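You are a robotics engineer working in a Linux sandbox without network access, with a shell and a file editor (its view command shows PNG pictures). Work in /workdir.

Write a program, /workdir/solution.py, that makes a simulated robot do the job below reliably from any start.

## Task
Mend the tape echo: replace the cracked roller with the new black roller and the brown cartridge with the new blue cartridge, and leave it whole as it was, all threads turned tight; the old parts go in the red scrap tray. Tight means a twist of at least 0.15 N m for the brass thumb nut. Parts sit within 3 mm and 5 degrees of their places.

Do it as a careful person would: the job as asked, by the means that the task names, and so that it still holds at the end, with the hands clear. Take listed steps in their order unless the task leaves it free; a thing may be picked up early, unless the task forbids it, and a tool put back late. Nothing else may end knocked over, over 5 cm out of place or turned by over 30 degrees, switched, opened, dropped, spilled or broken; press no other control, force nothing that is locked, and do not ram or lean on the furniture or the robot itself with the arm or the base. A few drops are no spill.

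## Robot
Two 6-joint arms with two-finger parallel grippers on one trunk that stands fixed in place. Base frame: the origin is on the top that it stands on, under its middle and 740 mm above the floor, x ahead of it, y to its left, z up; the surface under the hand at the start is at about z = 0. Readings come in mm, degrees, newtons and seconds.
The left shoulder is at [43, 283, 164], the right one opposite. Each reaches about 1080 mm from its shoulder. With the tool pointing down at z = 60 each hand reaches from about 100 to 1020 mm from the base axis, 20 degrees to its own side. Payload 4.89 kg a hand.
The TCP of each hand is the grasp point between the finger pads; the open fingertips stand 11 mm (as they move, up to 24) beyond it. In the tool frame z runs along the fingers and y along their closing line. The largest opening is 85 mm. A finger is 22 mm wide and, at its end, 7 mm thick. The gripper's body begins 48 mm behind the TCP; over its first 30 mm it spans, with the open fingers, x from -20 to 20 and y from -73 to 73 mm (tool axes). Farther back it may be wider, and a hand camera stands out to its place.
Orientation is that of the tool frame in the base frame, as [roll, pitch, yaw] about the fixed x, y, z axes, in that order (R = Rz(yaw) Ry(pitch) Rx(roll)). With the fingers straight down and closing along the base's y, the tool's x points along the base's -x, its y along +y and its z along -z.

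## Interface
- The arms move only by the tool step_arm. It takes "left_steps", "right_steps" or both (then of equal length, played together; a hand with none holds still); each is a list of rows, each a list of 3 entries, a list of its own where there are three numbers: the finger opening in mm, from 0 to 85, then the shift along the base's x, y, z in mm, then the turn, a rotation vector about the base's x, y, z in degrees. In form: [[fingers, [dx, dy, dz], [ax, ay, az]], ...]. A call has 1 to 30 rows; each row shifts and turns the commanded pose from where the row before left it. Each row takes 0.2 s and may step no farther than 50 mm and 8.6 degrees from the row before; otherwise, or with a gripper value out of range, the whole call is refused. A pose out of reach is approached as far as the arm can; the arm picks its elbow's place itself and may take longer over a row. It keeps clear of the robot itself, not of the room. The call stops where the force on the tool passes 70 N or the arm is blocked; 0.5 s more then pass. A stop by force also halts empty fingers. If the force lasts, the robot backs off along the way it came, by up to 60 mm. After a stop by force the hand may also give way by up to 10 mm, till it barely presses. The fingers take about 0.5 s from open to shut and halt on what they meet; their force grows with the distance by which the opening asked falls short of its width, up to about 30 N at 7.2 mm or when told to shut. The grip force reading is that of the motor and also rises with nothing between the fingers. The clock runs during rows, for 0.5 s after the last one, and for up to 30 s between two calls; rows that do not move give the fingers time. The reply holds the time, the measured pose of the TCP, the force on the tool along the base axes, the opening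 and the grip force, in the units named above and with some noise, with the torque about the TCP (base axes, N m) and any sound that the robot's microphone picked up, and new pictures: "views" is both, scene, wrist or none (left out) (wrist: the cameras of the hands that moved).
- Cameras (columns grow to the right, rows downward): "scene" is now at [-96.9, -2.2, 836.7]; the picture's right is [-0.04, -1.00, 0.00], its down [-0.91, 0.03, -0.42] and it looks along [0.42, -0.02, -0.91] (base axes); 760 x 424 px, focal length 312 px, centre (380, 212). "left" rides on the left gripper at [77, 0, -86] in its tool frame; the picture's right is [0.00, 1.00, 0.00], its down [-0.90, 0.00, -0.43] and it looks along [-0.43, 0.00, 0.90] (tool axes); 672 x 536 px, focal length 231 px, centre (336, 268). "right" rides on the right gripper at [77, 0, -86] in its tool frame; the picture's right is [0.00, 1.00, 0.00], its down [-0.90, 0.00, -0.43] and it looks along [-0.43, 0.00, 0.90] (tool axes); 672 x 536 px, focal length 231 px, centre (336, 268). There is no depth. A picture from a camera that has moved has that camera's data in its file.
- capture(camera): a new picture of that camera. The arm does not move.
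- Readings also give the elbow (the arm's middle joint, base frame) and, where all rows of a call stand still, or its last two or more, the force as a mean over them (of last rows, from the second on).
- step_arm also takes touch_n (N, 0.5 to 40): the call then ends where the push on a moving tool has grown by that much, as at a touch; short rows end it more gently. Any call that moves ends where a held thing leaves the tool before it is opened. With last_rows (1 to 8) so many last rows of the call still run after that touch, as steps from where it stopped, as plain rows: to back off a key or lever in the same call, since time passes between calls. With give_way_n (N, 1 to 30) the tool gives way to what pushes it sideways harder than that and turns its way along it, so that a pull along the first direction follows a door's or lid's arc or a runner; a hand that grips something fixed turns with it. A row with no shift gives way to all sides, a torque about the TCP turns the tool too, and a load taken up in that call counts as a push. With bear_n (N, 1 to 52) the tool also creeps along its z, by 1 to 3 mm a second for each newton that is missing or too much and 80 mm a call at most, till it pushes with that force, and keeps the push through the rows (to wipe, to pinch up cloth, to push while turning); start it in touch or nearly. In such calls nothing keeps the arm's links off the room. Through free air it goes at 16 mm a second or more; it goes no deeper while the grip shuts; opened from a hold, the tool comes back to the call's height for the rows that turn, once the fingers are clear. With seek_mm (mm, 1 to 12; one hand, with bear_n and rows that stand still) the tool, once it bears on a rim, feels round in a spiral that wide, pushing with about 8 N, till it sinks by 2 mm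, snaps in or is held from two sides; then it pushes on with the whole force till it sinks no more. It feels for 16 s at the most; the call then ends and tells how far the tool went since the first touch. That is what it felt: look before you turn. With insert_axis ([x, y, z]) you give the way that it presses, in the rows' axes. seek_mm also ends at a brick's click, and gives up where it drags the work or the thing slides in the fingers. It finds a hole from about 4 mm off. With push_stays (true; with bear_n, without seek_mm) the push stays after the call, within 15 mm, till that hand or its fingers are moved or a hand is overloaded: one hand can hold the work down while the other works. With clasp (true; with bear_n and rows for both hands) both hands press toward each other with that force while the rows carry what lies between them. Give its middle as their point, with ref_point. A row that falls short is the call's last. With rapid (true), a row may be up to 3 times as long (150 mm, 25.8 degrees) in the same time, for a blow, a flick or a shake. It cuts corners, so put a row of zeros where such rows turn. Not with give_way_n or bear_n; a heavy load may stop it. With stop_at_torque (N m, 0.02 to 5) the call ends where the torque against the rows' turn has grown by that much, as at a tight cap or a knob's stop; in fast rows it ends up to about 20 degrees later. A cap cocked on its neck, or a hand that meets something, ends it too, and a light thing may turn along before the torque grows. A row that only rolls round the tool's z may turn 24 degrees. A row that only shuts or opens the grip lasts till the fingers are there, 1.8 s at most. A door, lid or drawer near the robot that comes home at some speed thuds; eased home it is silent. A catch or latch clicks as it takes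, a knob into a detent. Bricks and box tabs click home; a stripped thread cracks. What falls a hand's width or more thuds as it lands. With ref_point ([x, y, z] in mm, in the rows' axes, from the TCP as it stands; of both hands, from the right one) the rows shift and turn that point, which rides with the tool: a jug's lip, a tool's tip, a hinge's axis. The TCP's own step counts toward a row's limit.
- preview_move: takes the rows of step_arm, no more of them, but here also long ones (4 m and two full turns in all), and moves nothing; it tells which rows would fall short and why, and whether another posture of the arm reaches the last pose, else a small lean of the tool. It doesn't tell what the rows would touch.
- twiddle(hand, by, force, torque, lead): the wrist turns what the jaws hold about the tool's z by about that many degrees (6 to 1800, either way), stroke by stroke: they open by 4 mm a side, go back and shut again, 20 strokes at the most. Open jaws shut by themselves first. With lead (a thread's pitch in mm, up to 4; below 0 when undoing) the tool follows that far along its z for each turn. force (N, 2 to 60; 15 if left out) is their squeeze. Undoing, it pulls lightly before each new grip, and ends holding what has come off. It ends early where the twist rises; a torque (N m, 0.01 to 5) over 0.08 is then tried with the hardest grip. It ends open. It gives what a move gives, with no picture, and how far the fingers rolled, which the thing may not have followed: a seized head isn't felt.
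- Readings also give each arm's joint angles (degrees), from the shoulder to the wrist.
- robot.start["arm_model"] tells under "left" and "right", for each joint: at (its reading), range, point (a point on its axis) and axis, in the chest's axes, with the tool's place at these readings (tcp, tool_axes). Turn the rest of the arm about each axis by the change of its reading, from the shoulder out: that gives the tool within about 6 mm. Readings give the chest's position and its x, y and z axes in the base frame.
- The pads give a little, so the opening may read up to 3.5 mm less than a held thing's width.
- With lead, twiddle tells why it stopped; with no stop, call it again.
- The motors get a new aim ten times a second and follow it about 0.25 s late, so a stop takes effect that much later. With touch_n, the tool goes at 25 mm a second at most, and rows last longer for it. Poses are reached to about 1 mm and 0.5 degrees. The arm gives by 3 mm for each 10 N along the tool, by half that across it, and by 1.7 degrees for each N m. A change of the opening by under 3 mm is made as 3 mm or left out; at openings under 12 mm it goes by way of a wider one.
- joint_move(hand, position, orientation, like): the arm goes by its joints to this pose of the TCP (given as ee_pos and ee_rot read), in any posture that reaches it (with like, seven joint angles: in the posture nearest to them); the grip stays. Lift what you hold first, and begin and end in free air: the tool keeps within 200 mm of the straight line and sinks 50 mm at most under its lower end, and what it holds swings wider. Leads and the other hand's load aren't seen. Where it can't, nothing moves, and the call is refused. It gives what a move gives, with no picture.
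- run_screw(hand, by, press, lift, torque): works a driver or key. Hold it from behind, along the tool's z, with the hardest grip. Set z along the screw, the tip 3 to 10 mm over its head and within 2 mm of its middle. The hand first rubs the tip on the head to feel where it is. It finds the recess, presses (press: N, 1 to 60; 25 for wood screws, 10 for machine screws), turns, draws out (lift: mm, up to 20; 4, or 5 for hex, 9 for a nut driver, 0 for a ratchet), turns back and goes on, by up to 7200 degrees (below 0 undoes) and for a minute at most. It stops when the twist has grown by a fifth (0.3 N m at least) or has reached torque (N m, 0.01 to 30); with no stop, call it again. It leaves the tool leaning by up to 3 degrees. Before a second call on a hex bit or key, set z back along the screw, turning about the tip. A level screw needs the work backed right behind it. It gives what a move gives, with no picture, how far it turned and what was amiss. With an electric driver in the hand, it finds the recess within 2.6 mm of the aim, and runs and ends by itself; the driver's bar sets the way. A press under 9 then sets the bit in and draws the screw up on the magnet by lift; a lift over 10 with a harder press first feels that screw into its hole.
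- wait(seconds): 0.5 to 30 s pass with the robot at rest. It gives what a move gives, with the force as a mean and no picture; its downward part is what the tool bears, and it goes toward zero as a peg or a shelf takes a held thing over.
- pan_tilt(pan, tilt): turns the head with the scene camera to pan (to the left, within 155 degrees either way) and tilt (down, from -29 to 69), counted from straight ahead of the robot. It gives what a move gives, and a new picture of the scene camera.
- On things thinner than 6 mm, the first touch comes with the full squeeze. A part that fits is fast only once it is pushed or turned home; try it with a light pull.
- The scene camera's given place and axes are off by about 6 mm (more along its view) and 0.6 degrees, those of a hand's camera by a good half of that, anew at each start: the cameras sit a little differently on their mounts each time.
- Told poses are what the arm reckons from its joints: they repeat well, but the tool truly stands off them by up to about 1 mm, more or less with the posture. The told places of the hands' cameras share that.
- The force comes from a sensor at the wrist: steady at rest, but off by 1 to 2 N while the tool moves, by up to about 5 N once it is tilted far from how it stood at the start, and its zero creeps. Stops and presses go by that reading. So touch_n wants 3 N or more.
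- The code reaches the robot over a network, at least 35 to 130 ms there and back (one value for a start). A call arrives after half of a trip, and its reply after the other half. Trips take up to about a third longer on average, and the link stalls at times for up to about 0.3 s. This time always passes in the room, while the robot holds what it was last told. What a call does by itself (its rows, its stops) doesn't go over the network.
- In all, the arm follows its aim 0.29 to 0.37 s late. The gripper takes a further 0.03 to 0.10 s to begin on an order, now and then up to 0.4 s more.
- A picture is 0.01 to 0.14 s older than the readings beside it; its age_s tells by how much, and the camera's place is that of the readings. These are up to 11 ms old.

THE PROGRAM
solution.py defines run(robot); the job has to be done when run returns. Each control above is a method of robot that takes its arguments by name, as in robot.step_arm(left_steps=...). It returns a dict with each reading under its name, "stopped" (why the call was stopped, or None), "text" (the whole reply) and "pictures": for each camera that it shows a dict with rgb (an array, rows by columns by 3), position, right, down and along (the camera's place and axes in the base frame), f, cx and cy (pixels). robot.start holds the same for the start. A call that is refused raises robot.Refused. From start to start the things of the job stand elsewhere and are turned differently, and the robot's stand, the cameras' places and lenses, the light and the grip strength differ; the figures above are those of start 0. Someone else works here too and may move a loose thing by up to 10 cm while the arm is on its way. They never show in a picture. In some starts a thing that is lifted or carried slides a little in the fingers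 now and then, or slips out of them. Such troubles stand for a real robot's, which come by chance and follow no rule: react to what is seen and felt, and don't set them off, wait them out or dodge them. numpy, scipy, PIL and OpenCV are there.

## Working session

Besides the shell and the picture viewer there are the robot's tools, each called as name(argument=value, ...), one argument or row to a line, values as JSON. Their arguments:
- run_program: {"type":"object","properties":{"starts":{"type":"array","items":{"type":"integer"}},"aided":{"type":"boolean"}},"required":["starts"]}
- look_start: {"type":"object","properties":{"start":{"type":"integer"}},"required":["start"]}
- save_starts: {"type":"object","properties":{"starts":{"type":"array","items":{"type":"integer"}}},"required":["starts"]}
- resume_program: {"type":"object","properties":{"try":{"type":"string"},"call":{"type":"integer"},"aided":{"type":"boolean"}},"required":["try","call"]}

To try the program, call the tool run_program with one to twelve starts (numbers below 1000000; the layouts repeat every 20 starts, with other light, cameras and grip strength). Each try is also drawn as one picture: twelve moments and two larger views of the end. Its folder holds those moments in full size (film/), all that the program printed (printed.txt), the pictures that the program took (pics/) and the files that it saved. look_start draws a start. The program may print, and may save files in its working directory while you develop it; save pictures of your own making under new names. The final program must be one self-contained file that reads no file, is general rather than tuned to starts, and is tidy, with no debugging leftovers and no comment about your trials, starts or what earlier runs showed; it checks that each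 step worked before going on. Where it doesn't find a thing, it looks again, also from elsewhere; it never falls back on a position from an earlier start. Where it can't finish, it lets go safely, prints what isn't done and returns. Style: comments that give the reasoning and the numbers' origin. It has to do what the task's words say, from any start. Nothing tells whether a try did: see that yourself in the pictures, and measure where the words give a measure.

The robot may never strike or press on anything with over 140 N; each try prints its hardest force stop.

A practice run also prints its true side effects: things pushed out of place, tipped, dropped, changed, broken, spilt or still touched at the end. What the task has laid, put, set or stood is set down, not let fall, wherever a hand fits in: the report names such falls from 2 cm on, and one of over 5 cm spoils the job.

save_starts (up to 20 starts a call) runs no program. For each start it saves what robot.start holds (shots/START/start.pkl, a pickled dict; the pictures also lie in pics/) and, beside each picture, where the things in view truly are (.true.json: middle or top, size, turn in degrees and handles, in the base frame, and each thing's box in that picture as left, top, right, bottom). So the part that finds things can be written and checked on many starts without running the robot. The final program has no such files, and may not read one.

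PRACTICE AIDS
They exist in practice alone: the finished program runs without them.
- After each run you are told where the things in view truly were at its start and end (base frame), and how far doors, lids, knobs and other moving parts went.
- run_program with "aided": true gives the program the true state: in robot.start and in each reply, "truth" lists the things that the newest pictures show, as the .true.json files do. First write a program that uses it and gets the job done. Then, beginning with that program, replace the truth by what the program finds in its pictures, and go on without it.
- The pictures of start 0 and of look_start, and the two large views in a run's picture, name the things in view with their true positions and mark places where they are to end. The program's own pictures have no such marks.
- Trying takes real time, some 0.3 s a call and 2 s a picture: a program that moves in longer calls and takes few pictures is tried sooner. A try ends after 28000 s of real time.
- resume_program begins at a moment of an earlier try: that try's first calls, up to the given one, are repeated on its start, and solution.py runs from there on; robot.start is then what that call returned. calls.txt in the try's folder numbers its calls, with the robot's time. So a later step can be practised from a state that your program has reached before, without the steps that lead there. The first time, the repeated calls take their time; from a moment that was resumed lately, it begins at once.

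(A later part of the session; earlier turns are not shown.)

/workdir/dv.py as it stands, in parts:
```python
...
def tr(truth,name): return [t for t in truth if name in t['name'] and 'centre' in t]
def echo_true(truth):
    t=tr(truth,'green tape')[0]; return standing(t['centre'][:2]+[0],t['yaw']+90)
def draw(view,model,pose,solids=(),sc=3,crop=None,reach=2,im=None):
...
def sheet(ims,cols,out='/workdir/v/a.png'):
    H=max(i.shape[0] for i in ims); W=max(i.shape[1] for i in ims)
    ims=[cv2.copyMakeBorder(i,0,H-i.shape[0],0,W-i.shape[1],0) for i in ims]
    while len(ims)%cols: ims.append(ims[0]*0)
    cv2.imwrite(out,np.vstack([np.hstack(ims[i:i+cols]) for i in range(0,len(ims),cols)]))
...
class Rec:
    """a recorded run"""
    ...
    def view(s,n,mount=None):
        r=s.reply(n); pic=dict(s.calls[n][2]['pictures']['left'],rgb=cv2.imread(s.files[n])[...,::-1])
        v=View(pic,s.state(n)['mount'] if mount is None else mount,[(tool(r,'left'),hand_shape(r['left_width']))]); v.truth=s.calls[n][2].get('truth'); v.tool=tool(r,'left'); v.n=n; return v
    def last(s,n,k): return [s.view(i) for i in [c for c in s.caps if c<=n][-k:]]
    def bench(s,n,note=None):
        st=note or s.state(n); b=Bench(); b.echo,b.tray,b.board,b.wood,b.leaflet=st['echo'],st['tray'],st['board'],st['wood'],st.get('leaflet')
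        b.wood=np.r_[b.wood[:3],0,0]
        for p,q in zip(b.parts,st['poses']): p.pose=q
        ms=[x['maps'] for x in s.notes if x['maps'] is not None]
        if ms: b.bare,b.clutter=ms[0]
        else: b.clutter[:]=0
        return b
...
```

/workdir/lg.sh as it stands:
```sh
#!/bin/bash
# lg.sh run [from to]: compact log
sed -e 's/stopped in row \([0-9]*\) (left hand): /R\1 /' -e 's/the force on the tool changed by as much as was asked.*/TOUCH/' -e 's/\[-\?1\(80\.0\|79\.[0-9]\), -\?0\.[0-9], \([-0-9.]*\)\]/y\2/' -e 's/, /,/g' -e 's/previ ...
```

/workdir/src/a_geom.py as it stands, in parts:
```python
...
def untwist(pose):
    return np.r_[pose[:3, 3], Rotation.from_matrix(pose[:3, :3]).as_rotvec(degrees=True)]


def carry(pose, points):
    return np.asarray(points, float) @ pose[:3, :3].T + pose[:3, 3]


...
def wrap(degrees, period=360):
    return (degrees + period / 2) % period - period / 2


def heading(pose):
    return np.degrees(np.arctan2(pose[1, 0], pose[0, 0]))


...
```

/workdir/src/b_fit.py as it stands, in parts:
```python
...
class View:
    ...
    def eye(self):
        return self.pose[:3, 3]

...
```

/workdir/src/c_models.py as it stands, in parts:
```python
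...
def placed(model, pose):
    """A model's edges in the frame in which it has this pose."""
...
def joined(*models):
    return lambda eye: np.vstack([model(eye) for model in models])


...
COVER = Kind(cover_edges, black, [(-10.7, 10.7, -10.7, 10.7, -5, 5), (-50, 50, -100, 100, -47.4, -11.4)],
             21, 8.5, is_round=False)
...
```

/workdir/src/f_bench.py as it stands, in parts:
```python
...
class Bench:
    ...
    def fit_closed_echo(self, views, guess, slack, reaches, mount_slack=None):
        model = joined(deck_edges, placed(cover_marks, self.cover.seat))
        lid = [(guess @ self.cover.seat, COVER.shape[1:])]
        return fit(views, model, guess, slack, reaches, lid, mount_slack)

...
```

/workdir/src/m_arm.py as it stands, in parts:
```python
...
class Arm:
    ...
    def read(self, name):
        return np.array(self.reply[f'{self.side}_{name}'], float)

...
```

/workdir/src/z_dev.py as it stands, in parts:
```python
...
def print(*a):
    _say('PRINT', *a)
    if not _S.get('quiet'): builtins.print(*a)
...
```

```bash
cd /workdir; cat > chk.py <<'E'
"""chk.py runs...: last true state of each part, against the echo"""
exec(open('/workdir/dv.py').read())
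for run in sys.argv[1:]:
    run=os.path.basename(run.rstrip('/')); R=Rec(run); last={}; ev=[]
    for n,c in enumerate(R.calls):
        r=c[2]
        if c[0]=='capture' and r.get('truth') and tr(r['truth'],'green tape'):
            E=echo_true(r['truth'])
            for t in r['truth']:
                if 'centre' in t:
                    q=carry(inv(E),t['centre']); k=t['name']+('' if 'nut' not in t['name'] else 'L' if q[1]>0 else 'R'); last[k]=(q,t.get('tilt'),wrap(t.get('yaw',0)+90-heading(E),180))
        if 'text' in r and c[0]!='capture':
            ev+=[l[7:] for l in r['text'].split('\n') if l.startswith('heard')]
            if c[0]=='twiddle': ev.append('%s%s'%(c[1]['torque'],'+' if 'rose to the torque asked' in r['text'] else '-'))
    s=''
    for key,seat in (('black roller',(11,-38,90)),('roller cap',(11,-38,102.5)),('blue cart',(28,32,90)),('head cover',(28,0,107)),('nutL',(28,85,122)),('nutR',(28,-85,122))):
        v=[x for k,x in last.items() if key in k]
        s+=' %s %s'%(key.split()[-1][:4],'?' if not v else '%.1f/%.0f/t%s'%(norm((v[0][0]-seat)[:2]),v[0][0][2]-seat[2],v[0][1]))
    print(run[9:],s,'|',*ev)
E
python3 chk.py runs/031_* runs/028_*; ./lg.sh 031_start108 0 60 | cut -c1-190 | grep -v " pv" | head -50
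```

```text
104  roll 1.2/-0/t0 cap 1.1/-1/t0 cart 1.4/-0/t0 cove 0.8/-0/t0 nutL 0.8/-0/t0 nutR 0.3/-0/t0 | pop snap 0.22+ 0.35+ 0.22+ 0.35+
105  roll 1.2/0/t0 cap 0.4/-0/t0 cart 0.3/0/t0 cove 0.9/0/t0 nutL 0.9/0/t0 nutR 0.1/0/t0 | pop snap 0.22+ 0.35+ 0.22+ 0.35+
106  roll 0.7/0/t0 cap 0.7/-0/t0 cart 0.7/0/t0 cove 0.5/0/t0 nutL 0.2/0/t0 nutR 0.6/0/t0 | pop snap 0.22+ 0.35+ 0.22+ 0.35+
107  roll 0.4/-0/t0 cap 0.4/-1/t0 cart 0.6/-0/t0 cove 0.6/-0/t0 nutL 0.4/-0/t0 nutR 0.5/-0/t0 | pop snap 0.22+ 0.35+ 0.22+ 0.35+
108  roll 291.9/-75/t0 cap ? cart 330.6/-72/t0 cove 0.8/0/t0 nutL 1.0/0/t0 nutR 0.7/0/t0 |
110  roll 0.2/0/t0 cap 0.2/-0/t0 cart 0.5/0/t0 cove 0.7/0/t0 nutL 0.1/0/t0 nutR 0.6/0/t0 | pop snap 0.22+ 0.35+ 0.22+ 0.35+
111  roll 0.4/0/t0 cap 0.4/-0/t0 cart 0.7/0/t0 cove 0.9/0/t0 nutL 0.7/0/t0 nutR 0.3/0/t0 | pop snap 0.22+ 0.35+ 0.22+ 0.35+
112  roll 0.5/0/t0 cap 0.5/-0/t0 cart 0.5/0/t0 cove 1.3/0/t0 nutL 0.2/0/t0 nutR 0.6/0/t0 | pop snap 0.22+ 0.35+ 0.22+ 0.35+
113  roll 0.6/0/t0 cap 0.4/-0/t0 cart 0.5/0/t0 cove 0.5/0/t0 nutL 0.6/0/t0 nutR 0.7/0/t0 | pop snap 0.22+ 0.35+ 0.22+ 0.35+
114  roll 0.9/-0/t0 cap 0.9/-1/t0 cart 0.6/-0/t0 cove 0.5/-0/t0 nutL 1.0/-0/t0 nutR 0.5/-0/t0 | pop snap 0.22+ 0.35+ 0.22+ 0.35+
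116  roll 1.2/0/t0 cap 0.6/-0/t0 cart 1.6/0/t0 cove 1.1/0/t0 nutL 0.6/0/t0 nutR 0.7/0/t0 | pop snap 0.22+ 0.35+ 0.22+ 0.35+
117  roll 0.6/0/t0 cap 0.6/-0/t0 cart 0.6/0/t0 cove 1.1/0/t0 nutL 0.5/0/t0 nutR 1.0/0/t0 | pop snap 0.22+ 0.35+ 0.22+ 0.35+
0  roll 1.5/0/t0 cap 0.1/-0/t0 cart 0.8/0/t0 cove 1.1/0/t0 nutL 1.4/0/t0 nutR 0.5/0/t0 | pop snap 0.25+ 0.25+
1  roll 0.5/0/t0 cap 1.0/-0/t0 cart 0.5/0/t0 cove 0.4/0/t0 nutL 0.3/0/t0 nutR 0.7/0/t0 | pop snap 0.25+ 0.25+
12  roll 281.6/-75/t0 cap ? cart 281.6/-74/t9 cove 0.4/0/t0 nutL 133.2/-115/t0 nutR 0.6/1/t0 |
2  roll 0.4/0/t0 cap 0.4/-0/t0 cart 0.4/0/t0 cove 0.6/0/t0 nutL 1.2/0/t0 nutR 0.6/0/t0 | pop snap 0.25+ 0.25+
3  roll 1.1/0/t0 cap 0.5/-0/t0 cart 0.6/0/t0 cove 1.8/0/t0 nutL 0.7/0/t0 nutR 0.6/0/t0 | pop snap 0.25+ 0.25+
9  roll 0.8/0/t0 cap 0.5/-0/t0 cart 1.0/0/t0 cove 1.0/0/t0 nutL 0.1/0/t0 nutR 0.1/0/t0 | pop snap 0.25+ 0.25+
1 t1 step 3 [506.1,-344.0,470.1] y179.9 F [0.2,0.3,-0.2] w 85.2 
2 t3 step 3 [462.9,105.3,469.7] y180.0 F [0.3,1.1,-0.5] w 85.2 
3 t9 step 30 [29.5,-915.8,470.1] y77.0 F [0.2,-0.3,0.0] w 85.2 
4 t13 step 15 [-366.2,-717.9,470.2] y25.5 F [0.2,-0.4,0.0] w 85.2 
6 t16 step 10 [429.3,399.9,499.4] y179.9 F [-0.3,0.2,0.3] w 85.2 
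9 t19 step 10 [429.9,119.8,499.7] y179.9 F [-0.2,0.8,0.7] w 85.2 
12 t22 step 10 [349.3,-100.0,489.6] y130.0 F [-0.1,0.7,-0.2] w 85.2 
15 t55 step 12 [233.5,-80.8,214.4] y81.7 F [0.2,0.1,0.8] w 85.2 
18 t58 step 14 [277.4,-56.9,239.7] y171.5 F [0.8,0.0,0.1] w 85.2 
21 t61 step 6 [218.1,-47.8,205.3] [-179.8,20.2,171.8] F [-0.7,0.3,0.6] w 85.2 
24 t63 step 8 [297.1,-59.5,204.8] [-179.9,-20.0,171.6] F [0.6,0.3,0.4] w 85.2 
27 t65 step 5 [248.0,-52.2,185.1] y171.6 F [0.7,0.1,0.1] w 85.2 
30 t69 step 14 [242.5,-21.5,214.6] y-98.4 F [0.8,0.1,0.0] w 85.2 
 * 31 calibrate echo 0.31 [223.7 -54.7 0. ] yaw -6.4 | err [-1.3 4.3 0. ] t0 y-99.0 [-17.31 1.58 -4.47 -0.01 3.72 0.4 ]
PRINT Trying again: the tape echo does not match its pictures.
33 t71 step 3 [241.7,-21.5,244.8] y-98.4 F [-0.4,0.1,0.0] w 85.2 
34 t72 step 3 [-365.9,-718.3,545.6] y25.5 F [-0.1,0.0,0.1] w 85.2 
35 t74 step 7 [242.1,-21.1,469.8] y-98.4 F [0.1,-0.2,0.0] w 85.2 
36 t81 step 30 [-365.6,-718.3,545.5] y25.6 F [0.0,0.2,-0.1] w 85.2 
37 t85 step 15 [-365.6,-718.3,545.5] y25.6 F [0.0,-0.2,-0.1] w 85.2 
39 t88 step 14 [429.6,400.3,499.8] y-179.8 F [-0.4,0.4,0.2] w 85.2 
42 t91 step 9 [429.8,120.2,499.7] y-179.8 F [0.3,0.7,0.2] w 85.2 
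45 t94 step 10 [350.0,-99.9,489.4] y130.0 F [0.0,1.0,-0.1] w 85.2 
48 t121 step 12 [233.6,-80.6,214.8] y81.6 F [0.1,0.5,1.0] w 85.2 
51 t125 step 14 [277.7,-56.7,239.8] y171.7 F [-0.6,0.3,0.1] w 85.2 
54 t127 step 6 [217.6,-47.9,205.3] [-179.8,20.1,171.8] F [0.3,-0.2,-0.3] w 85.2 
57 t130 step 8 [297.4,-59.7,204.7] [-179.9,-20.0,171.6] F [1.6,0.4,1.2] w 85.2 
60 t132 step 5 [247.9,-51.8,185.4] y171.6 F [0.1,-0.3,-0.1] w 85.2 
```

```bash
cd /workdir; grep -h "calibrate" runs/0{28,31}_*/log.txt | sed 's/  */ /g' | cut -c1-150; cat > /tmp/a.py <<'E'
exec(open('/workdir/dv.py').read())
R=Rec('031_start108'); x=R.notes[0]; b=R.bench(31,x); print('guess',untwist(b.echo))
V=[R.view(i,np.eye(4)) for i in R.caps[3:9]]; E=echo_true(V[0].truth); print('true',untwist(E))
e,f=b.fit_closed_echo(V,E,[.5,.5,.5,.01,.01,.3],(12,10,8,6,4,3,2,2,1.5,1.5),[4,4,4,1,1,1]); print(f,untwist(e),untwist(inv(V[0].told)@V[0].pose))
model=joined(deck_edges, placed(cover_marks, b.cover.seat))
sheet([cv2.resize(draw(v,model,e,[(e@b.cover.seat,COVER.shape[1:])],sc=2),None,fx=.38,fy=.38,interpolation=cv2.INTER_AREA) for v in V],3)
E
python3 /tmp/a.py
```

```text
 * 31 calibrate echo 0.94 [257.9 17.9 -0.2] tilt 0.0 yaw -6.2 | err [-1.1 -0.1 -0.2] t0 y-96.0 [-4.38 -1.25 1.18 0.43 0.29 0.15]
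 * 31 calibrate echo 0.93 [268.3 -62.1 -0.3] tilt 0.0 yaw -12.4 | err [ 0.3 -0.1 -0.3] t0 y-102.0 [-0.98 2.98 -4.96 -0.07 -0.06 0.21]
 * 31 calibrate echo 0.93 [189. 35.9 -0.3] tilt 0.0 yaw 13.1 | err [-0. -0.1 -0.3] t0 y-77.0 [ 2.41 -5.2 -4.87 0.02 -0.12 0.03]
 * 31 calibrate echo 0.94 [253.7 31.1 0.1] tilt 0.0 yaw -9.8 | err [0.7 0.1 0.1] t0 y-100.0 [-2.01 -3.23 0.23 -0.05 0.31 0.05]
 * 31 calibrate echo 0.94 [286.8 31.6 -0.2] tilt 0.0 yaw -2.8 | err [ 0.8 0.6 -0.2] t0 y-93.0 [ 1.24 -0.72 -5.31 -0.08 -0.05 0.21]
 * 31 calibrate echo 0.94 [243.3 -60.2 -0.4] tilt 0.0 yaw 2.2 | err [ 1.3 -0.2 -0.4] t0 y-88.0 [ 1.71 -1.1 2.32 -0.02 -0.13 -0.49]
 * 31 calibrate echo 0.86 [207. -30.1 -0.2] tilt 0.0 yaw 10.8 | err [-1. 0.9 -0.2] t0 y-79.0 [-1.92 -3.79 -1.59 0.07 0.23 -0.5 ]
 * 31 calibrate echo 0.94 [235.1 -67.4 0.4] tilt 0.0 yaw -7.5 | err [0.1 0.6 0.4] t0 y-98.0 [ 3.19 -0.66 1.35 0.2 0.23 -0.26]
 * 31 calibrate echo 0.94 [185. -74.8 -0.3] tilt 0.0 yaw -6.7 | err [ 1. 1.2 -0.3] t0 y-97.0 [ 1.55 1.33 -4.21 0.01 0.02 -0.05]
 * 31 calibrate echo 0.94 [265.3 -68.8 -0.2] tilt 0.0 yaw -4.8 | err [-0.7 -0.8 -0.2] t0 y-95.0 [ 1.91 -2.73 -2.15 -0.35 0.23 -0.1 ]
 * 31 calibrate echo 0.31 [223.7 -54.7 0. ] tilt 0.0 yaw -6.4 | err [-1.3 4.3 0. ] t0 y-99.0 [-17.31 1.58 -4.47 -0.01 3.72 0.4 ]
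 * 64 calibrate echo 0.33 [223.3 -56.2 -1.4] tilt 0.0 yaw -7.7 | err [-1.7 2.8 -1.4] t0 y-99.0 [-11.71 0.47 -4.78 -0.22 2.22 0.72]
 * 97 calibrate echo 0.35 [222.5 -55.9 -1.4] tilt 0.0 yaw -8.1 | err [-2.5 3.1 -1.4] t0 y-99.0 [-15.73 -1.02 -5.82 -0.48 2.8 1.7 ]
 * 31 calibrate echo 0.94 [177.4 -77.2 0.1] tilt 0.0 yaw 7.6 | err [-0.6 0.8 0.1] t0 y-82.0 [-1.65 -1.74 -2.29 0.01 0.3 0.39]
 * 31 calibrate echo 0.94 [177.4 36.6 -0.5] tilt 0.0 yaw 12.3 | err [-0.6 -0.4 -0.5] t0 y-78.0 [ 2.72 2.77 -3.51 0.49 0.34 0.15]
 * 31 calibrate echo 0.94 [188.7 35.7 -0.9] tilt 0.0 yaw 13.1 | err [-0.3 -0.3 -0.9] t0 y-77.0 [-2.36 0.71 -2.42 0.24 -0.1 -0.01]
 * 31 calibrate echo 0.92 [199.3 -1.9 -0.4] tilt 0.0 yaw 2.7 | err [ 0.3 1.1 -0.4] t0 y-87.0 [ 3.46 -0.42 0.46 0.09 0.09 0.07]
 * 31 calibrate echo 0.92 [248.7 -12.3 -0.5] tilt 0.0 yaw -5.3 | err [-0.3 0.7 -0.5] t0 y-95.0 [ 1.3 -0.88 -2.14 -0.18 -0.09 0.21]
 * 31 calibrate echo 0.92 [183.6 44.7 -0.1] tilt 0.0 yaw 2.4 | err [ 0.6 -1.3 -0.1] t0 y-87.0 [-3.36 1.63 2.7 -0.03 -0.06 -0.14]
 * 31 calibrate echo 0.94 [233.3 86. -0.6] tilt 0.0 yaw 5.5 | err [ 0.3 1. -0.6] t0 y-84.0 [ 2.36 -0.01 -1.94 -0.03 -0.39 0.42]
guess [228.02 -49.9   -0.     0.    -0.    -8.33]
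true [225. -59.   0.   0.   0.  -9.]
0.9238426722349071 [224.37 -58.68  -0.05   0.    -0.    -8.54] [-1.29  3.69 -4.47  0.17 -0.18  0.09]
```

```bash
cd /workdir; cat > sb.sh <<'E'
#!/bin/bash
# sb.sh run before after: log round each setback
for n in $(awk '/^PRINT (Trying|Stopped)/{print c} {n=($1=="*")?$2:$1; if(n+0>0)c=n+0}' runs/$1/log.txt); do echo "== $1 @$n"; ./lg.sh $1 $((n-${2:-8})) $((n+${3:-10})) | grep -v " pv\| echo echo\| w 8[45]\.[0-9] $" | cut -c1-150; done
E
chmod +x sb.sh; ./sb.sh 031_start104 6 28; ./sb.sh 031_start110 4 10;  ./sb.sh 031_start117 4 10
```

```text
== 031_start104 @374
 * 368 confirm blue cartridge 0.77 [330.7 314.4 15.6] tilt 12.6 yaw -11.6 | err [-0.3 0.4 -1.4] t13 y-102.0
369 t527 step 3 [330.6,317.3,29.7] [-175.5,-11.6,-102.4] F [0.7,-0.9,0.8] w 66.0 
 * 370 hold blue cartridge 0.88 [330.4 314.3 16. ] tilt 12.4 yaw 168.3 | err [-0.6 0.3 -1. ] t13 y-102.0 [ 0.68 0.24 0.33 0.17 -0.96 0.14]
371 t528 step 4 touch_n=25.0 [330.6,317.2,44.5] [-175.5,-11.6,-102.4] F [0.2,-0.9,-0.2] w 66.0 
374 t530 step 19 [335.6,285.1,86.3] [-175.0,-9.3,-110.8] F [0.2,-0.7,0.3] w 0.0 R5 the held thing left the tool; the commanded pose is now the 
PRINT Trying again: R5 the held thing left the tool; the commanded pose is now the measured one.
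375 t532 step 3 [335.5,285.2,86.3] [-175.0,-9.3,-110.8] F [0.3,-0.6,-0.1] w 12.0 
377 t533 step 4 [334.3,290.7,115.7] [-174.9,-9.3,-110.8] F [0.2,-0.8,-0.1] w 12.0 
 * 383 inspect blue cartridge 0.63 [317.1 344. 12. ] tilt 166.4 yaw -32.2 | err [-3.9 -3. 2. ] t180 y55.0
 * 389 inspect blue cartridge 0.95 [320.1 347.5 9.8] tilt 180.0 yaw -34.8 | err [-0.9 0.5 -0.2] t180 y55.0
392 t559 step 10 [339.3,375.3,55.2] [179.9,-40.1,-124.9] F [1.9,-1.0,0.2] w 80.0 
 * 393 confirm blue cartridge 0.87 [320.2 347.2 9.8] tilt 180.0 yaw -35.5 | err [-0.8 0.2 -0.2] t180 y55.0
394 t560 step 2 [337.1,370.3,49.3] [179.9,-40.0,-125.4] F [1.2,-0.8,0.6] w 80.0 
395 t563 step 9 touch_n=6 [325.4,354.0,24.1] [179.9,-40.0,-125.4] F [2.3,-1.7,0.5] w 80.0 
 * 396 confirm blue cartridge 0.96 [320.4 347.5 9.8] tilt 180.0 yaw -35.4 | err [-0.6 0.5 -0.2] t180 y55.0
397 t565 step 3 [325.5,354.1,24.3] [179.9,-40.0,-125.4] F [1.9,-1.6,0.8] w 66.0 
 * 398 hold blue cartridge 0.90 [320.9 346.6 10.8] tilt 168.1 yaw -35.3 | err [-0.1 -0.4 0.8] t180 y55.0 [ 0.64 0.44 -0.97 -11.92 0.47 -0.07]
399 t566 step 4 touch_n=25.0 [325.2,353.9,39.2] [179.9,-40.0,-125.4] F [1.2,-1.6,-0.6] w 66.0 
402 t571 step 18 [472.5,492.4,56.1] [179.9,30.1,-134.8] F [-0.5,0.6,0.4] w 66.0 
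== 031_start104 @602
 * 598 inspect right thumb nut 0.88 [375.9 -74.9 8.1] yaw 44.9 | err [-1.1 1.1 -0.5] t0 y-113.0
601 t878 step 12 [375.6,-74.6,66.5] y-124.0 F [0.7,-0.3,1.0] w 40.0 
 * 602 confirm right thumb nut 0.00 [374.9 -74.6 8.1] yaw 44.9 | err [-17.1 -68.6 -0.5] t0 y-116.0
PRINT Trying again: the right thumb nut has moved.
604 t880 step 3 [375.1,-74.5,96.8] y-124.0 F [0.1,-0.2,-0.3] w 40.0 
 * 610 inspect right thumb nut 0.81 [391. -5.4 8. ] yaw 44.9 | err [-1. 0.6 -0.6] t0 y-116.0
 * 616 inspect right thumb nut 0.85 [391. -5.4 8.1] yaw 44.9 | err [-1. 0.6 -0.5] t0 y-116.0
619 t892 step 7 [391.2,-5.5,66.5] y-169.0 F [0.3,-0.1,0.7] w 40.5 
 * 620 confirm right thumb nut 0.88 [391.2 -5.4 8.1] yaw 44.9 | err [-0.8 0.6 -0.5] t0 y-116.0
621 t893 step 2 [391.1,-5.5,58.8] y-169.0 F [0.4,-0.7,0.5] w 40.5 
622 t895 step 8 touch_n=6 [391.1,-5.6,26.2] y-169.0 F [0.4,0.0,0.7] w 40.5 
 * 623 confirm right thumb nut 0.96 [390.9 -5.3 8.1] yaw 44.9 | err [-1.1 0.7 -0.5] t0 y-116.0
624 t897 step 3 [391.1,-5.6,26.3] y-169.0 F [0.4,0.2,0.9] w 25.5 
 * 625 hold right thumb nut 0.92 [391.2 -4.9 7.7] yaw 11.0 | err [-0.8 1.1 -0.9] t0 y-115.0 [ 0.37 0.62 -0.36 -0.03 0.02 0. ]
626 t899 step 4 touch_n=25.0 [390.8,-5.2,41.0] y-169.0 F [0.1,-0.6,-0.3] w 25.5 
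628 t902 step 14 [250.5,-108.0,168.4] y-169.0 F [0.1,-0.3,0.0] w 25.5 
 * 629 hold right thumb nut 0.92 [ 251.3 -107.1 149.3] tilt 0.4 yaw 11.0 | err [ 0.3 0.9 -1.3] t0 y-115.0 [ 1.18 0.7 -0.89 -0. -0.5 0. ]
630 t904 step 2 [250.9,-107.9,160.7] y-169.0 F [0.5,-0.6,0.3] w 25.5 
== 031_start110 @380
376 t527 step 9 touch_n=6 [384.1,396.3,63.0] y-165.0 F [0.0,-0.6,0.5] w 34.7 
 * 377 confirm cover 0.88 [384.5 396.6 47.4] yaw 15.0 | err [-0.5 0.5 -0. ] t0 y-75.0
378 t529 step 3 [384.0,396.3,63.0] y-165.0 F [-0.6,-0.4,1.2] w 22.1 
 * 379 hold cover 0.88 [384.3 396.9 47.4] tilt 0.1 yaw 15.0 | err [-0.8 0.9 -0. ] t0 y-75.0 [-0.12 0.46 -0.01 -0.03 0.01 0. ]
380 t530 step 4 touch_n=20 [384.2,396.0,78.1] y-165.1 F [-0.3,-0.2,0.0] w 0.0 R4 the held thing left the tool; the commanded pose is now the 
PRINT Trying again: R4 the held thing left the tool; the commanded pose is now the measured one.
381 t532 step 3 [384.2,396.0,78.1] y-165.0 F [0.0,-0.5,0.1] w 11.9 
383 t533 step 3 [383.6,396.0,107.6] y-165.0 F [-0.4,-0.3,-0.5] w 11.9 
 * 389 inspect cover 0.96 [385.3 391.6 47.3] yaw 15.8 | err [-0.7 0.6 -0.1] t0 y-74.0
== 031_start117 @429
425 t597 step 3 [336.2,548.6,63.5] y-164.9 F [0.2,0.0,1.3] w 22.0 
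 * 426 hold cover 0.92 [335.6 548.8 46.7] tilt 0.1 yaw 15.0 | err [ 0.6 0.8 -0.7] t0 y-75.0 [-0.09 0.31 -0.17 -0.04 -0.07 -0.02]
427 t599 step 4 touch_n=20 [336.1,548.4,77.7] y-164.9 F [-0.4,1.0,-1.7] w 22.0 
429 t601 step 30 [351.2,509.2,145.4] y-165.8 F [1.3,0.8,1.1] w 0.0 R6 the held thing left the tool; the commanded pose is now the 
PRINT Trying again: R6 the held thing left the tool; the commanded pose is now the measured one.
430 t602 step 3 [351.2,509.0,145.4] y-165.8 F [0.9,1.0,0.9] w 12.0 
432 t604 step 3 [351.3,508.8,175.7] y-165.8 F [0.4,0.6,-0.1] w 12.0 
 * 438 inspect cover 0.93 [340.2 555.1 46.9] yaw 18.0 | err [ 0.2 0.1 -0.5] t0 y-72.0
```

```bash
cd /workdir; ./sb.sh 031_start113 14 16; ./sb.sh 031_start116 16 16
```

```text
== 031_start113 @357
345 t498 step 29 [430.9,399.6,94.5] y179.7 F [0.4,-0.8,0.0] w 50.2 
348 t502 step 16 [430.6,119.8,145.7] y179.7 F [0.2,-0.6,-0.2] w 50.2 
351 t506 step 11 [350.6,-100.6,145.2] y129.8 F [0.4,-0.6,-0.2] w 50.2 
355 t511 step 14 [376.9,-236.5,54.0] y179.7 F [-0.3,-0.1,6.7] w 50.2 
356 t512 step 6 touch_n=4 [377.1,-236.4,53.6] y179.7 F [0.5,-1.5,0.9] w 50.2 R2 TOUCH
357 t514 step 7 touch_n=4 [376.3,-236.1,53.5] y179.7 F [0.0,-1.0,1.5] w 50.2 R2 TOUCH
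PRINT Trying again: something is in the way of the brown cartridge.
358 t515 step 3 touch_n=25.0 [376.2,-235.6,63.3] y179.7 F [0.0,-0.8,-0.5] w 50.2 
361 t522 step 30 [460.7,283.4,111.7] y179.6 F [0.4,-1.5,0.0] w 50.2 
362 t526 step 17 [503.8,548.1,45.7] y-179.9 F [0.3,-0.7,0.1] w 50.2 
363 t528 step 6 touch_n=4 [504.3,548.0,30.3] y-179.9 F [0.4,-1.0,0.9] w 50.2 R6 TOUCH
364 t530 step 3 [504.3,548.0,30.3] y-179.9 F [0.2,-1.2,0.7] w 61.9 
365 t531 step 4 [503.5,548.0,70.7] y-179.9 F [0.3,-1.2,0.3] w 61.9 
 * 371 inspect brown cartridge 0.85 [504.6 548.7 9.6] yaw 0.1 | err [ 0.6 0.7 -0.4] t0 y-90.0
== 031_start116 @465
449 t660 step 7 [327.9,547.3,103.4] y-164.8 F [0.2,-1.1,-0.1] w 35.3 
 * 450 confirm cover 0.94 [327.6 547.6 47.2] yaw 15.3 | err [ 0.6 -0.4 -0.2] t0 y-75.0
451 t662 step 2 [328.0,547.3,95.5] y-164.8 F [0.2,0.0,0.2] w 35.3 
452 t664 step 8 touch_n=6 [328.0,547.4,63.4] y-164.8 F [-0.3,-0.7,0.7] w 35.3 
 * 453 confirm cover 0.88 [327.5 547.6 47.2] yaw 15.3 | err [ 0.4 -0.4 -0.2] t0 y-75.0
454 t666 step 3 [327.9,547.3,63.4] y-164.8 F [0.0,-0.3,0.4] w 22.0 
 * 455 hold cover 0.91 [327.7 546.7 47.2] yaw 15.2 | err [ 0.7 -0.4 -0.2] t0 y-75.0 [ 0.01 -0.65 -0.04 -0.01 -0.01 -0.06]
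456 t668 step 4 touch_n=20 [327.8,546.9,78.0] y-164.8 F [-0.3,-1.1,-0.7] w 22.0 
458 t675 step 30 [227.2,112.0,205.3] y-176.0 F [0.0,-1.2,-1.0] w 21.6 
459 t677 step 8 [212.6,45.3,172.6] y-177.5 F [-0.7,-0.7,-0.9] w 21.6 
 * 460 hold cover 0.62 [211.7 45. 156.8] tilt 1.1 yaw 5.8 | err [ 0. -1. 0.4] t0 y-83.0 [-0.59 -0.24 0.38 -0.06 -1.07 3.14]
461 t679 step 2 [212.6,45.6,164.5] [179.7,-1.6,178.9] F [0.3,-0.4,-0.4] w 21.6 
462 t680 step 7 touch_n=4 [213.2,45.3,160.1] [179.7,-1.6,178.9] F [0.3,0.1,-1.0] w 21.6 R4 TOUCH
463 t681 step 6 touch_n=4 [213.4,45.5,158.3] [179.7,-1.6,179.0] F [-0.6,-0.5,-0.7] w 21.6 R3 TOUCH
464 t682 step 5 touch_n=4 [213.4,45.6,157.8] [179.8,-1.6,179.0] F [-0.1,-0.9,-1.1] w 21.6 R2 TOUCH
 * 464 insert cover 14.76 [212.1 46.1 142. ] tilt 0.3 yaw 2.3 | err [ -0. 0. -14.4] t0 y-83.0
465 t686 step 3 bear_n=6 seek_mm=4 insert_axis=[0,0,-1] [212.8,47.6,151.8] [-178.0,-1.1,178.8] F [-0.6,-0.3,0.2] w 22.0 R3 it sank and bears again,or 
 * 465 seek cover 8.76 [211.6 47.5 136. ] tilt 2.4 yaw 2.2 | err [ -0.3 0.6 -20.4] t0 y-83.0
PRINT Trying again: it does not go in.
466 t688 step 3 touch_n=25.0 [212.5,47.5,161.6] [-178.2,-1.1,178.7] F [0.1,-0.5,-1.0] w 22.0 
469 t695 step 30 [370.2,479.9,145.4] [179.8,-1.4,179.6] F [0.0,-0.5,-1.6] w 21.6 
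470 t697 step 8 [345.7,554.5,79.4] [179.3,-1.4,-180.0] F [0.2,-0.5,-0.4] w 21.6 
471 t700 step 6 touch_n=4 [345.6,555.0,62.0] [179.1,-1.4,180.0] F [0.1,0.2,0.4] w 21.6 R6 TOUCH
472 t701 step 3 [345.5,555.0,62.0] [179.1,-1.4,180.0] F [0.3,0.4,0.2] w 34.4 
473 t703 step 4 [346.5,554.4,102.4] [179.5,-1.3,-180.0] F [0.2,-0.2,0.3] w 34.4 
 * 479 inspect cover 0.98 [345. 554.8 47.1] yaw 5.1 | err [ 1. -0.2 -0.3] t0 y-85.0
```

```bash
cd /workdir; wc -l src/*.py; cat src/a_geom.py src/b_fit.py
```

```text
  137 src/a_geom.py
  193 src/b_fit.py
  199 src/c_models.py
  302 src/f_bench.py
  201 src/m_arm.py
  383 src/n_hand.py
  339 src/p_job.py
   57 src/z_dev.py
 1811 total
import contextlib
import functools
import itertools

import cv2
import numpy as np
from numpy.linalg import inv, norm
from scipy.spatial.transform import Rotation


# ---------------------------------------------------------------------------------------------
# Frames and boxes. A pose is a 4 x 4 matrix in mm; a solid is (pose, [[low corner, high corner]]).
# ---------------------------------------------------------------------------------------------

X, Y, Z = np.eye(3)
ORIGIN = np.zeros(3)


def shift(x=0., y=0., z=0.):
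    pose = np.eye(4)
    pose[:3, 3] = x, y, z
    return pose


def turn(axis, degrees):
    pose = np.eye(4)
    pose[:3, :3] = Rotation.from_rotvec(np.asarray(axis, float) * degrees, degrees=True).as_matrix()
    return pose


def twist(six):
    """Pose from a shift (mm) and a rotation vector (degrees)."""
    return shift(*six[:3]) @ turn(six[3:], 1)


def untwist(pose):
    return np.r_[pose[:3, 3], Rotation.from_matrix(pose[:3, :3]).as_rotvec(degrees=True)]


def carry(pose, points):
    return np.asarray(points, float) @ pose[:3, :3].T + pose[:3, 3]


def unit(v):
    return v / np.maximum(norm(v, axis=-1, keepdims=True), 1e-9)


def angle(a, b):
    return np.degrees(np.arccos(np.clip(unit(a) @ unit(b), -1, 1)))


def wrap(degrees, period=360):
    return (degrees + period / 2) % period - period / 2


def heading(pose):
    return np.degrees(np.arctan2(pose[1, 0], pose[0, 0]))


def standing(point, yaw=0.):
    return shift(*point) @ turn(Z, yaw)


def tilt(pose):
    return angle(pose[:3, 2], Z)


def raised(pose, by):
    return shift(z=by) @ pose


def tipped(axis):
    """The least rotation that takes z to this axis."""
    hinge = np.cross(Z, axis)
    return turn(unit(hinge) if norm(hinge) > 1e-6 else X, angle(Z, axis))


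def boxes(*rows):
    """Boxes from rows of (x from, x to, y from, y to, z from, z to)."""
    return np.sort(np.array(rows, float).reshape(-1, 3, 2)).transpose(0, 2, 1)


def hull_points(shape, pitch):
    """Points all over the faces of these boxes, at most pitch apart."""
    found = []
    for low, high in shape:
        lines = [np.linspace(a, b, int(np.ceil((b - a) / pitch)) + 1) for a, b in zip(low, high)]
        grid = np.stack(np.meshgrid(*lines), -1).reshape(-1, 3)
        found.append(grid[((grid == low) | (grid == high)).any(1)])
    return np.vstack(found)


def clearance(points, solids):
    """Least distance from the points to the solids; below 0 inside one."""
    least = np.inf
    for pose, shape in solids:
        local = carry(inv(pose), points)[:, None]
        out = np.maximum(shape[:, 0] - local, local - shape[:, 1])
        least = min(least, (norm(np.maximum(out, 0), axis=2) + np.minimum(out.max(2), 0)).min())
    return least


def hidden(points, eye, solids):
    """Which points have a solid between them and the eye."""
    blocked = np.zeros(len(points), bool)
    for pose, shape in solids:
        start = (eye - pose[:3, 3]) @ pose[:3, :3]
        pace = 1 / (pose[:3, :3].T @ (points - eye).T + 1e-9)
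        a, b = (pace * (shape[:, side, :, None] - start[:, None]) for side in (0, 1))
        enter, leave = np.minimum(a, b).max(1), np.maximum(a, b).min(1)
        blocked |= ((enter < leave) & (enter < 0.99) & (enter > 0)).any(0)
    return blocked


# ---------------------------------------------------------------------------------------------
# The hand
# ---------------------------------------------------------------------------------------------

DOWN = turn(Y, 180)  # fingers down, closing along y, the camera on the robot's side
CAMERA = np.array([77., 0, -86])


def fingertip(opening):
    """How far the tips stand beyond the TCP: they swing on 57 mm links, 11 mm out when open."""
    return np.sqrt(57.15 ** 2 - (opening / 2 - 5.3) ** 2) - 32.4


def hand_shape(opening):
    """Pads, knuckles, links, palm, body and camera in the tool frame, as measured from the side."""
    tip, pad = fingertip(opening), opening / 2
    rows = [(-20, 20, -42, 42, -95, -48), (-38, 38, -38, 38, -200, -95), (38, 97, -21, 21, -122, -78)]
    for s in (1, -1):
        rows += [(-11, 11, s * pad, s * (pad + 8), tip - 20, tip),
                 (-11, 11, s * pad, s * (pad + 13), tip - 42, tip - 20),
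                 (-14, 14, s * (pad - 2), s * (pad + 31), tip - 58, tip - 42),
                 (-20, 20, s * 10, s * min(pad + 44, 74), -90, tip - 55)]
    return boxes(*rows)


# ---------------------------------------------------------------------------------------------
# Pictures, and fitting a model's edges to them
# ---------------------------------------------------------------------------------------------

# An edge sample is a row: point (3), tangent (3), outward direction (3), kind, half width.
# ANY is a step of any colour, DARK and LIGHT say how the inside looks, STRIPE is a thin dark line.
ANY, DARK, LIGHT, STRIPE = range(4)
EDGE_SEEN = 0.07  # contrast across 2 px that stands clear of the grain of wood and sensor


def samples(points, tangent, outward, kind, half_width=0.):
    rows = np.empty((len(points), 11))
    rows[:, :3], rows[:, 3:6], rows[:, 6:9], rows[:, 9:] = points, tangent, outward, (kind, half_width)
    return rows


def segment(a, b, outward, kind, pitch, half_width=0.):
    a, b = np.array(a, float), np.array(b, float)
    count = max(2, int(norm(b - a) / pitch))
    at = (np.arange(count)[:, None] + 0.5) / count
    return samples(a + at * (b - a), unit(b - a), outward, kind, half_width)


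def circle(centre, radius, kind, count, half_width=0.):
    at = (np.arange(count) + 0.5) * 2 * np.pi / count
    out = np.c_[np.cos(at), np.sin(at), 0 * at]
    return samples(centre + radius * out, np.cross(Z, out), out, kind, half_width)


def rectangle(centre, half_x, half_y, kind, pitch, corner=0.):
    sides = []
    for out, along, depth, half in ((X, Y, half_x, half_y), (Y, X, half_y, half_x)):
        for s in (1, -1):
            middle, reach = centre + s * depth * out, (half - corner) * along
            sides.append(segment(middle - reach, middle + reach, s * out, kind, pitch))
    return np.vstack(sides)


def cylinder(eye, centre, radius, height, kind, count, crease=False):
    """The outline of an upright cylinder as seen from the eye; with crease, all the near face's rim."""
    to_eye, found = eye - centre, []
    for s in (1, -1):
        rim = circle(centre + s * height / 2 * Z, radius, kind, count)
        side_seen = rim[:, 6:9] @ to_eye > radius
        face_seen = s * to_eye[2] > height / 2
        found.append(rim[(side_seen != face_seen) | (face_seen and crease)])
    distance = norm(to_eye[:2])
    if distance > 1.5 * radius:
        for s in (1, -1):
            out = turn(Z, s * np.degrees(np.arccos(radius / distance)))[:3, :2] @ unit(to_eye[:2])
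            middle = centre + radius * out
            found.append(segment(middle - 0.4 * height * Z, middle + 0.4 * height * Z, out, kind, 2.5))
    return np.vstack(found)


def block(eye, centre, half, kind, pitch, fillet=0.):
    """The outline of a box with rounded edges as seen from the eye."""
    to_eye, axes, half, found = eye - centre, np.eye(3), np.array(half, float), []
    for i, j, k in ((0, 1, 2), (1, 2, 0), (2, 0, 1)):
        for s, t in itertools.product((1, -1), repeat=2):
            if (s * to_eye[i] > half[i]) == (t * to_eye[j] > half[j]):
                continue
            core = centre + s * (half[i] - fillet) * axes[i] + t * (half[j] - fillet) * axes[j]
            out = unit(np.cross(axes[k], eye - core))
            out *= np.sign(s * out[i] + t * out[j])
            reach = (half[k] - fillet - 1) * axes[k]
            found.append(segment(core + fillet * out - reach, core + fillet * out + reach, out, kind, pitch))
    return np.vstack(found)


class View:
    """One picture, with the camera's place and the solids that stand in its way."""

    def __init__(self, picture, mount, blockers=()):
        self.rgb = cv2.GaussianBlur(picture['rgb'].astype(np.float32), (0, 0), 0.6)
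        self.f, self.centre = picture['f'], np.array([picture['cx'], picture['cy']]) - 0.5
        self.told = shift(*picture['position'])
        axes = np.array([picture[k] for k in ('right', 'down', 'along')]).T
        self.told[:3, :3] = Rotation.from_matrix(axes).as_matrix()
        self.pose = self.told @ mount
        self.blockers, self.masks = list(blockers), {}

    @property
    def eye(self):
        return self.pose[:3, 3]

    def tint(self):
        """Logarithms of red over green, of green over blue and of the brightness, then shade and oddness.

        A camera's gain and colour cast only add a constant to these.
        """
        level = np.log(self.rgb + 6)
        tint = np.dstack([-np.diff(level, axis=2), level.mean(2)])
        coarse = np.clip((tint + (2, 2, -2)) * 60, 0, 255).astype(np.uint8)
        against = cv2.medianBlur(coarse, 91) / np.float32(60) - coarse / np.float32(60)
        return np.dstack([tint, against[..., 2], norm(against[..., :2], axis=2)])

    def project(self, points):
        local = carry(inv(self.pose), points)
        return self.centre + self.f * local[..., :2] / np.maximum(local[..., 2:], 1e-3)

    def ray(self, pixel):
        return self.pose[:3, :3] @ unit(np.r_[(np.asarray(pixel) - self.centre) / self.f, 1])

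    def at_height(self, pixel, z):
        way = self.ray(pixel)
        return self.eye + way * (z - self.eye[2]) / min(way[2], -1e-3)

    def sees(self, points, solids=(), border=3):
        pixels = self.project(points)
        inside = ((pixels > border) & (pixels < np.array(self.rgb.shape[1::-1]) - 1 - border)).all(1)
        return inside & ~hidden(points, self.eye, self.blockers + list(solids))

    def pick(self, layer, pixels):
        pixels = np.clip(pixels, -9, 9999).astype(np.float32)
        return cv2.remap(layer, pixels[..., 0], pixels[..., 1], cv2.INTER_LINEAR)

    def find_edges(self, pixels, normals, kinds, half_widths, reach):
        """Offset along each normal (px) and contrast of the best edge of its kind within reach."""
        gap = np.clip(np.round(2 * half_widths), 2, 8).astype(int)[:, None]
        last = int(2 * reach) + 1
        at = np.arange(-last - 10, last + 11) / 2
        along = normals[:, ::-1] * (1, -1)
        lines = pixels[:, None] + at[:, None] * normals[:, None]
        profile = sum(self.pick(self.rgb, lines + k * along[:, None]) for k in (-1, 0, 1)) / 3
        step = (profile[:, 4:] - profile[:, :-4]) / (profile[:, 6:-6].mean((1, 2), keepdims=True) + 25)
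        rise, rows, at = step.mean(2), np.arange(len(step))[:, None], at[10:-10]
        index = np.arange(len(at)) + 8
        contrast = np.choose(kinds[:, None].astype(int), [
            norm(step[:, index], axis=2) / np.sqrt(3), rise[:, index], -rise[:, index],
            np.minimum(rise[rows, index + gap], -rise[rows, index - gap])
            + (rise[rows, index + gap] - rise[rows, index - gap]) / 2])
        middle, before, after = contrast[:, 1:-1], contrast[:, :-2], contrast[:, 2:]
        peaks = np.where((middle >= before) & (middle >= after), np.maximum(middle, 0), 0)
        best = (rows[:, 0], (np.sqrt(peaks) * np.exp(-(at[1:-1] / reach) ** 2 / 2)).argmax(1))
        bend = np.minimum(before[best] + after[best] - 2 * middle[best], -1e-6)
        return at[1:-1][best[1]] + np.clip((before[best] - after[best]) / bend, -1, 1) / 4, peaks[best]


def match(view, model, pose, reach, solids=()):
    """Pair the model's visible edge samples with the picture's edges.

    Returns the samples, their offsets (px), contrasts, and how each offset answers a small shift
    of its point in the camera's axes.
    """
    rows = model(carry(inv(pose), view.eye))
    rows = rows[view.sees(carry(pose, rows[:, :3]), solids)]
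    if not len(rows):
        return rows, np.zeros(0), np.zeros(0), np.zeros((0, 3))
    to_camera = inv(view.pose) @ pose
    points, rotation = carry(to_camera, rows[:, :3]), to_camera[:3, :3]
    across = np.cross(points, rows[:, 3:6] @ rotation.T)
    outward = (across * (rows[:, 6:9] @ rotation.T)).sum(1, keepdims=True)
    across *= np.where(outward < 0, -1, 1) / np.maximum(norm(across[:, :2], axis=1, keepdims=True), 1e-9)
    gain = across * view.f / points[:, 2:]
    half_widths = rows[:, 10] * (gain * (rows[:, 6:9] @ rotation.T)).sum(1)
    pixels = view.centre + view.f * points[:, :2] / points[:, 2:]
    return (rows, *view.find_edges(pixels, across[:, :2], rows[:, 9], half_widths, reach), gain)


def fit(views, model, pose, slack, reaches=(6, 4, 3, 2, 2, 1.5), solids=(), mount_slack=None):
    """Move the pose till the model's edges lie on those of the pictures (robust Gauss-Newton).

    slack is how far the pose may be off: mm along, then degrees about its own axes. With
    mount_slack the camera's seat on the hand is fitted too, and the views are corrected by it.
    Returns the pose and the share of the model's visible edges that were found where it puts them.
    """
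    first, seat = pose, np.eye(4)
    stiffness = 1 / np.r_[slack, mount_slack or [1e-4] * 6] ** 2
    for reach in reaches:
        normal, pull = np.diag(stiffness), -stiffness * np.r_[untwist(inv(first) @ pose), untwist(seat)]
        for view in views:
            rows, offset, contrast, gain = match(view, model, pose, reach, solids)
            to_camera = inv(view.pose) @ pose
            own = gain @ to_camera[:3, :3]
            slope = np.c_[own, np.radians(np.cross(rows[:, :3], own)),
                          -gain, -np.radians(np.cross(carry(to_camera, rows[:, :3]), gain))]
            weight = np.clip(contrast / EDGE_SEEN - 0.5, 0, 1) / (1 + (offset / (0.4 * reach)) ** 2)
            normal, pull = normal + slope.T * weight @ slope, pull + slope.T * weight @ offset
        step = np.linalg.solve(normal, pull)
        pose, seat = pose @ twist(step[:6]), seat @ twist(step[6:])
        for view in views if mount_slack else ():
            view.pose = view.pose @ twist(step[6:])
    return pose, support(views, model, pose, solids)


def support(views, model, pose, solids=()):
    found = np.concatenate([np.clip(contrast / EDGE_SEEN - 0.5, 0, 1) * np.exp(-(offset / 1.1) ** 4)
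                            for _, offset, contrast, _ in (match(v, model, pose, 2, solids) for v in views)])
    return found.sum() / max(len(found), 20)
```

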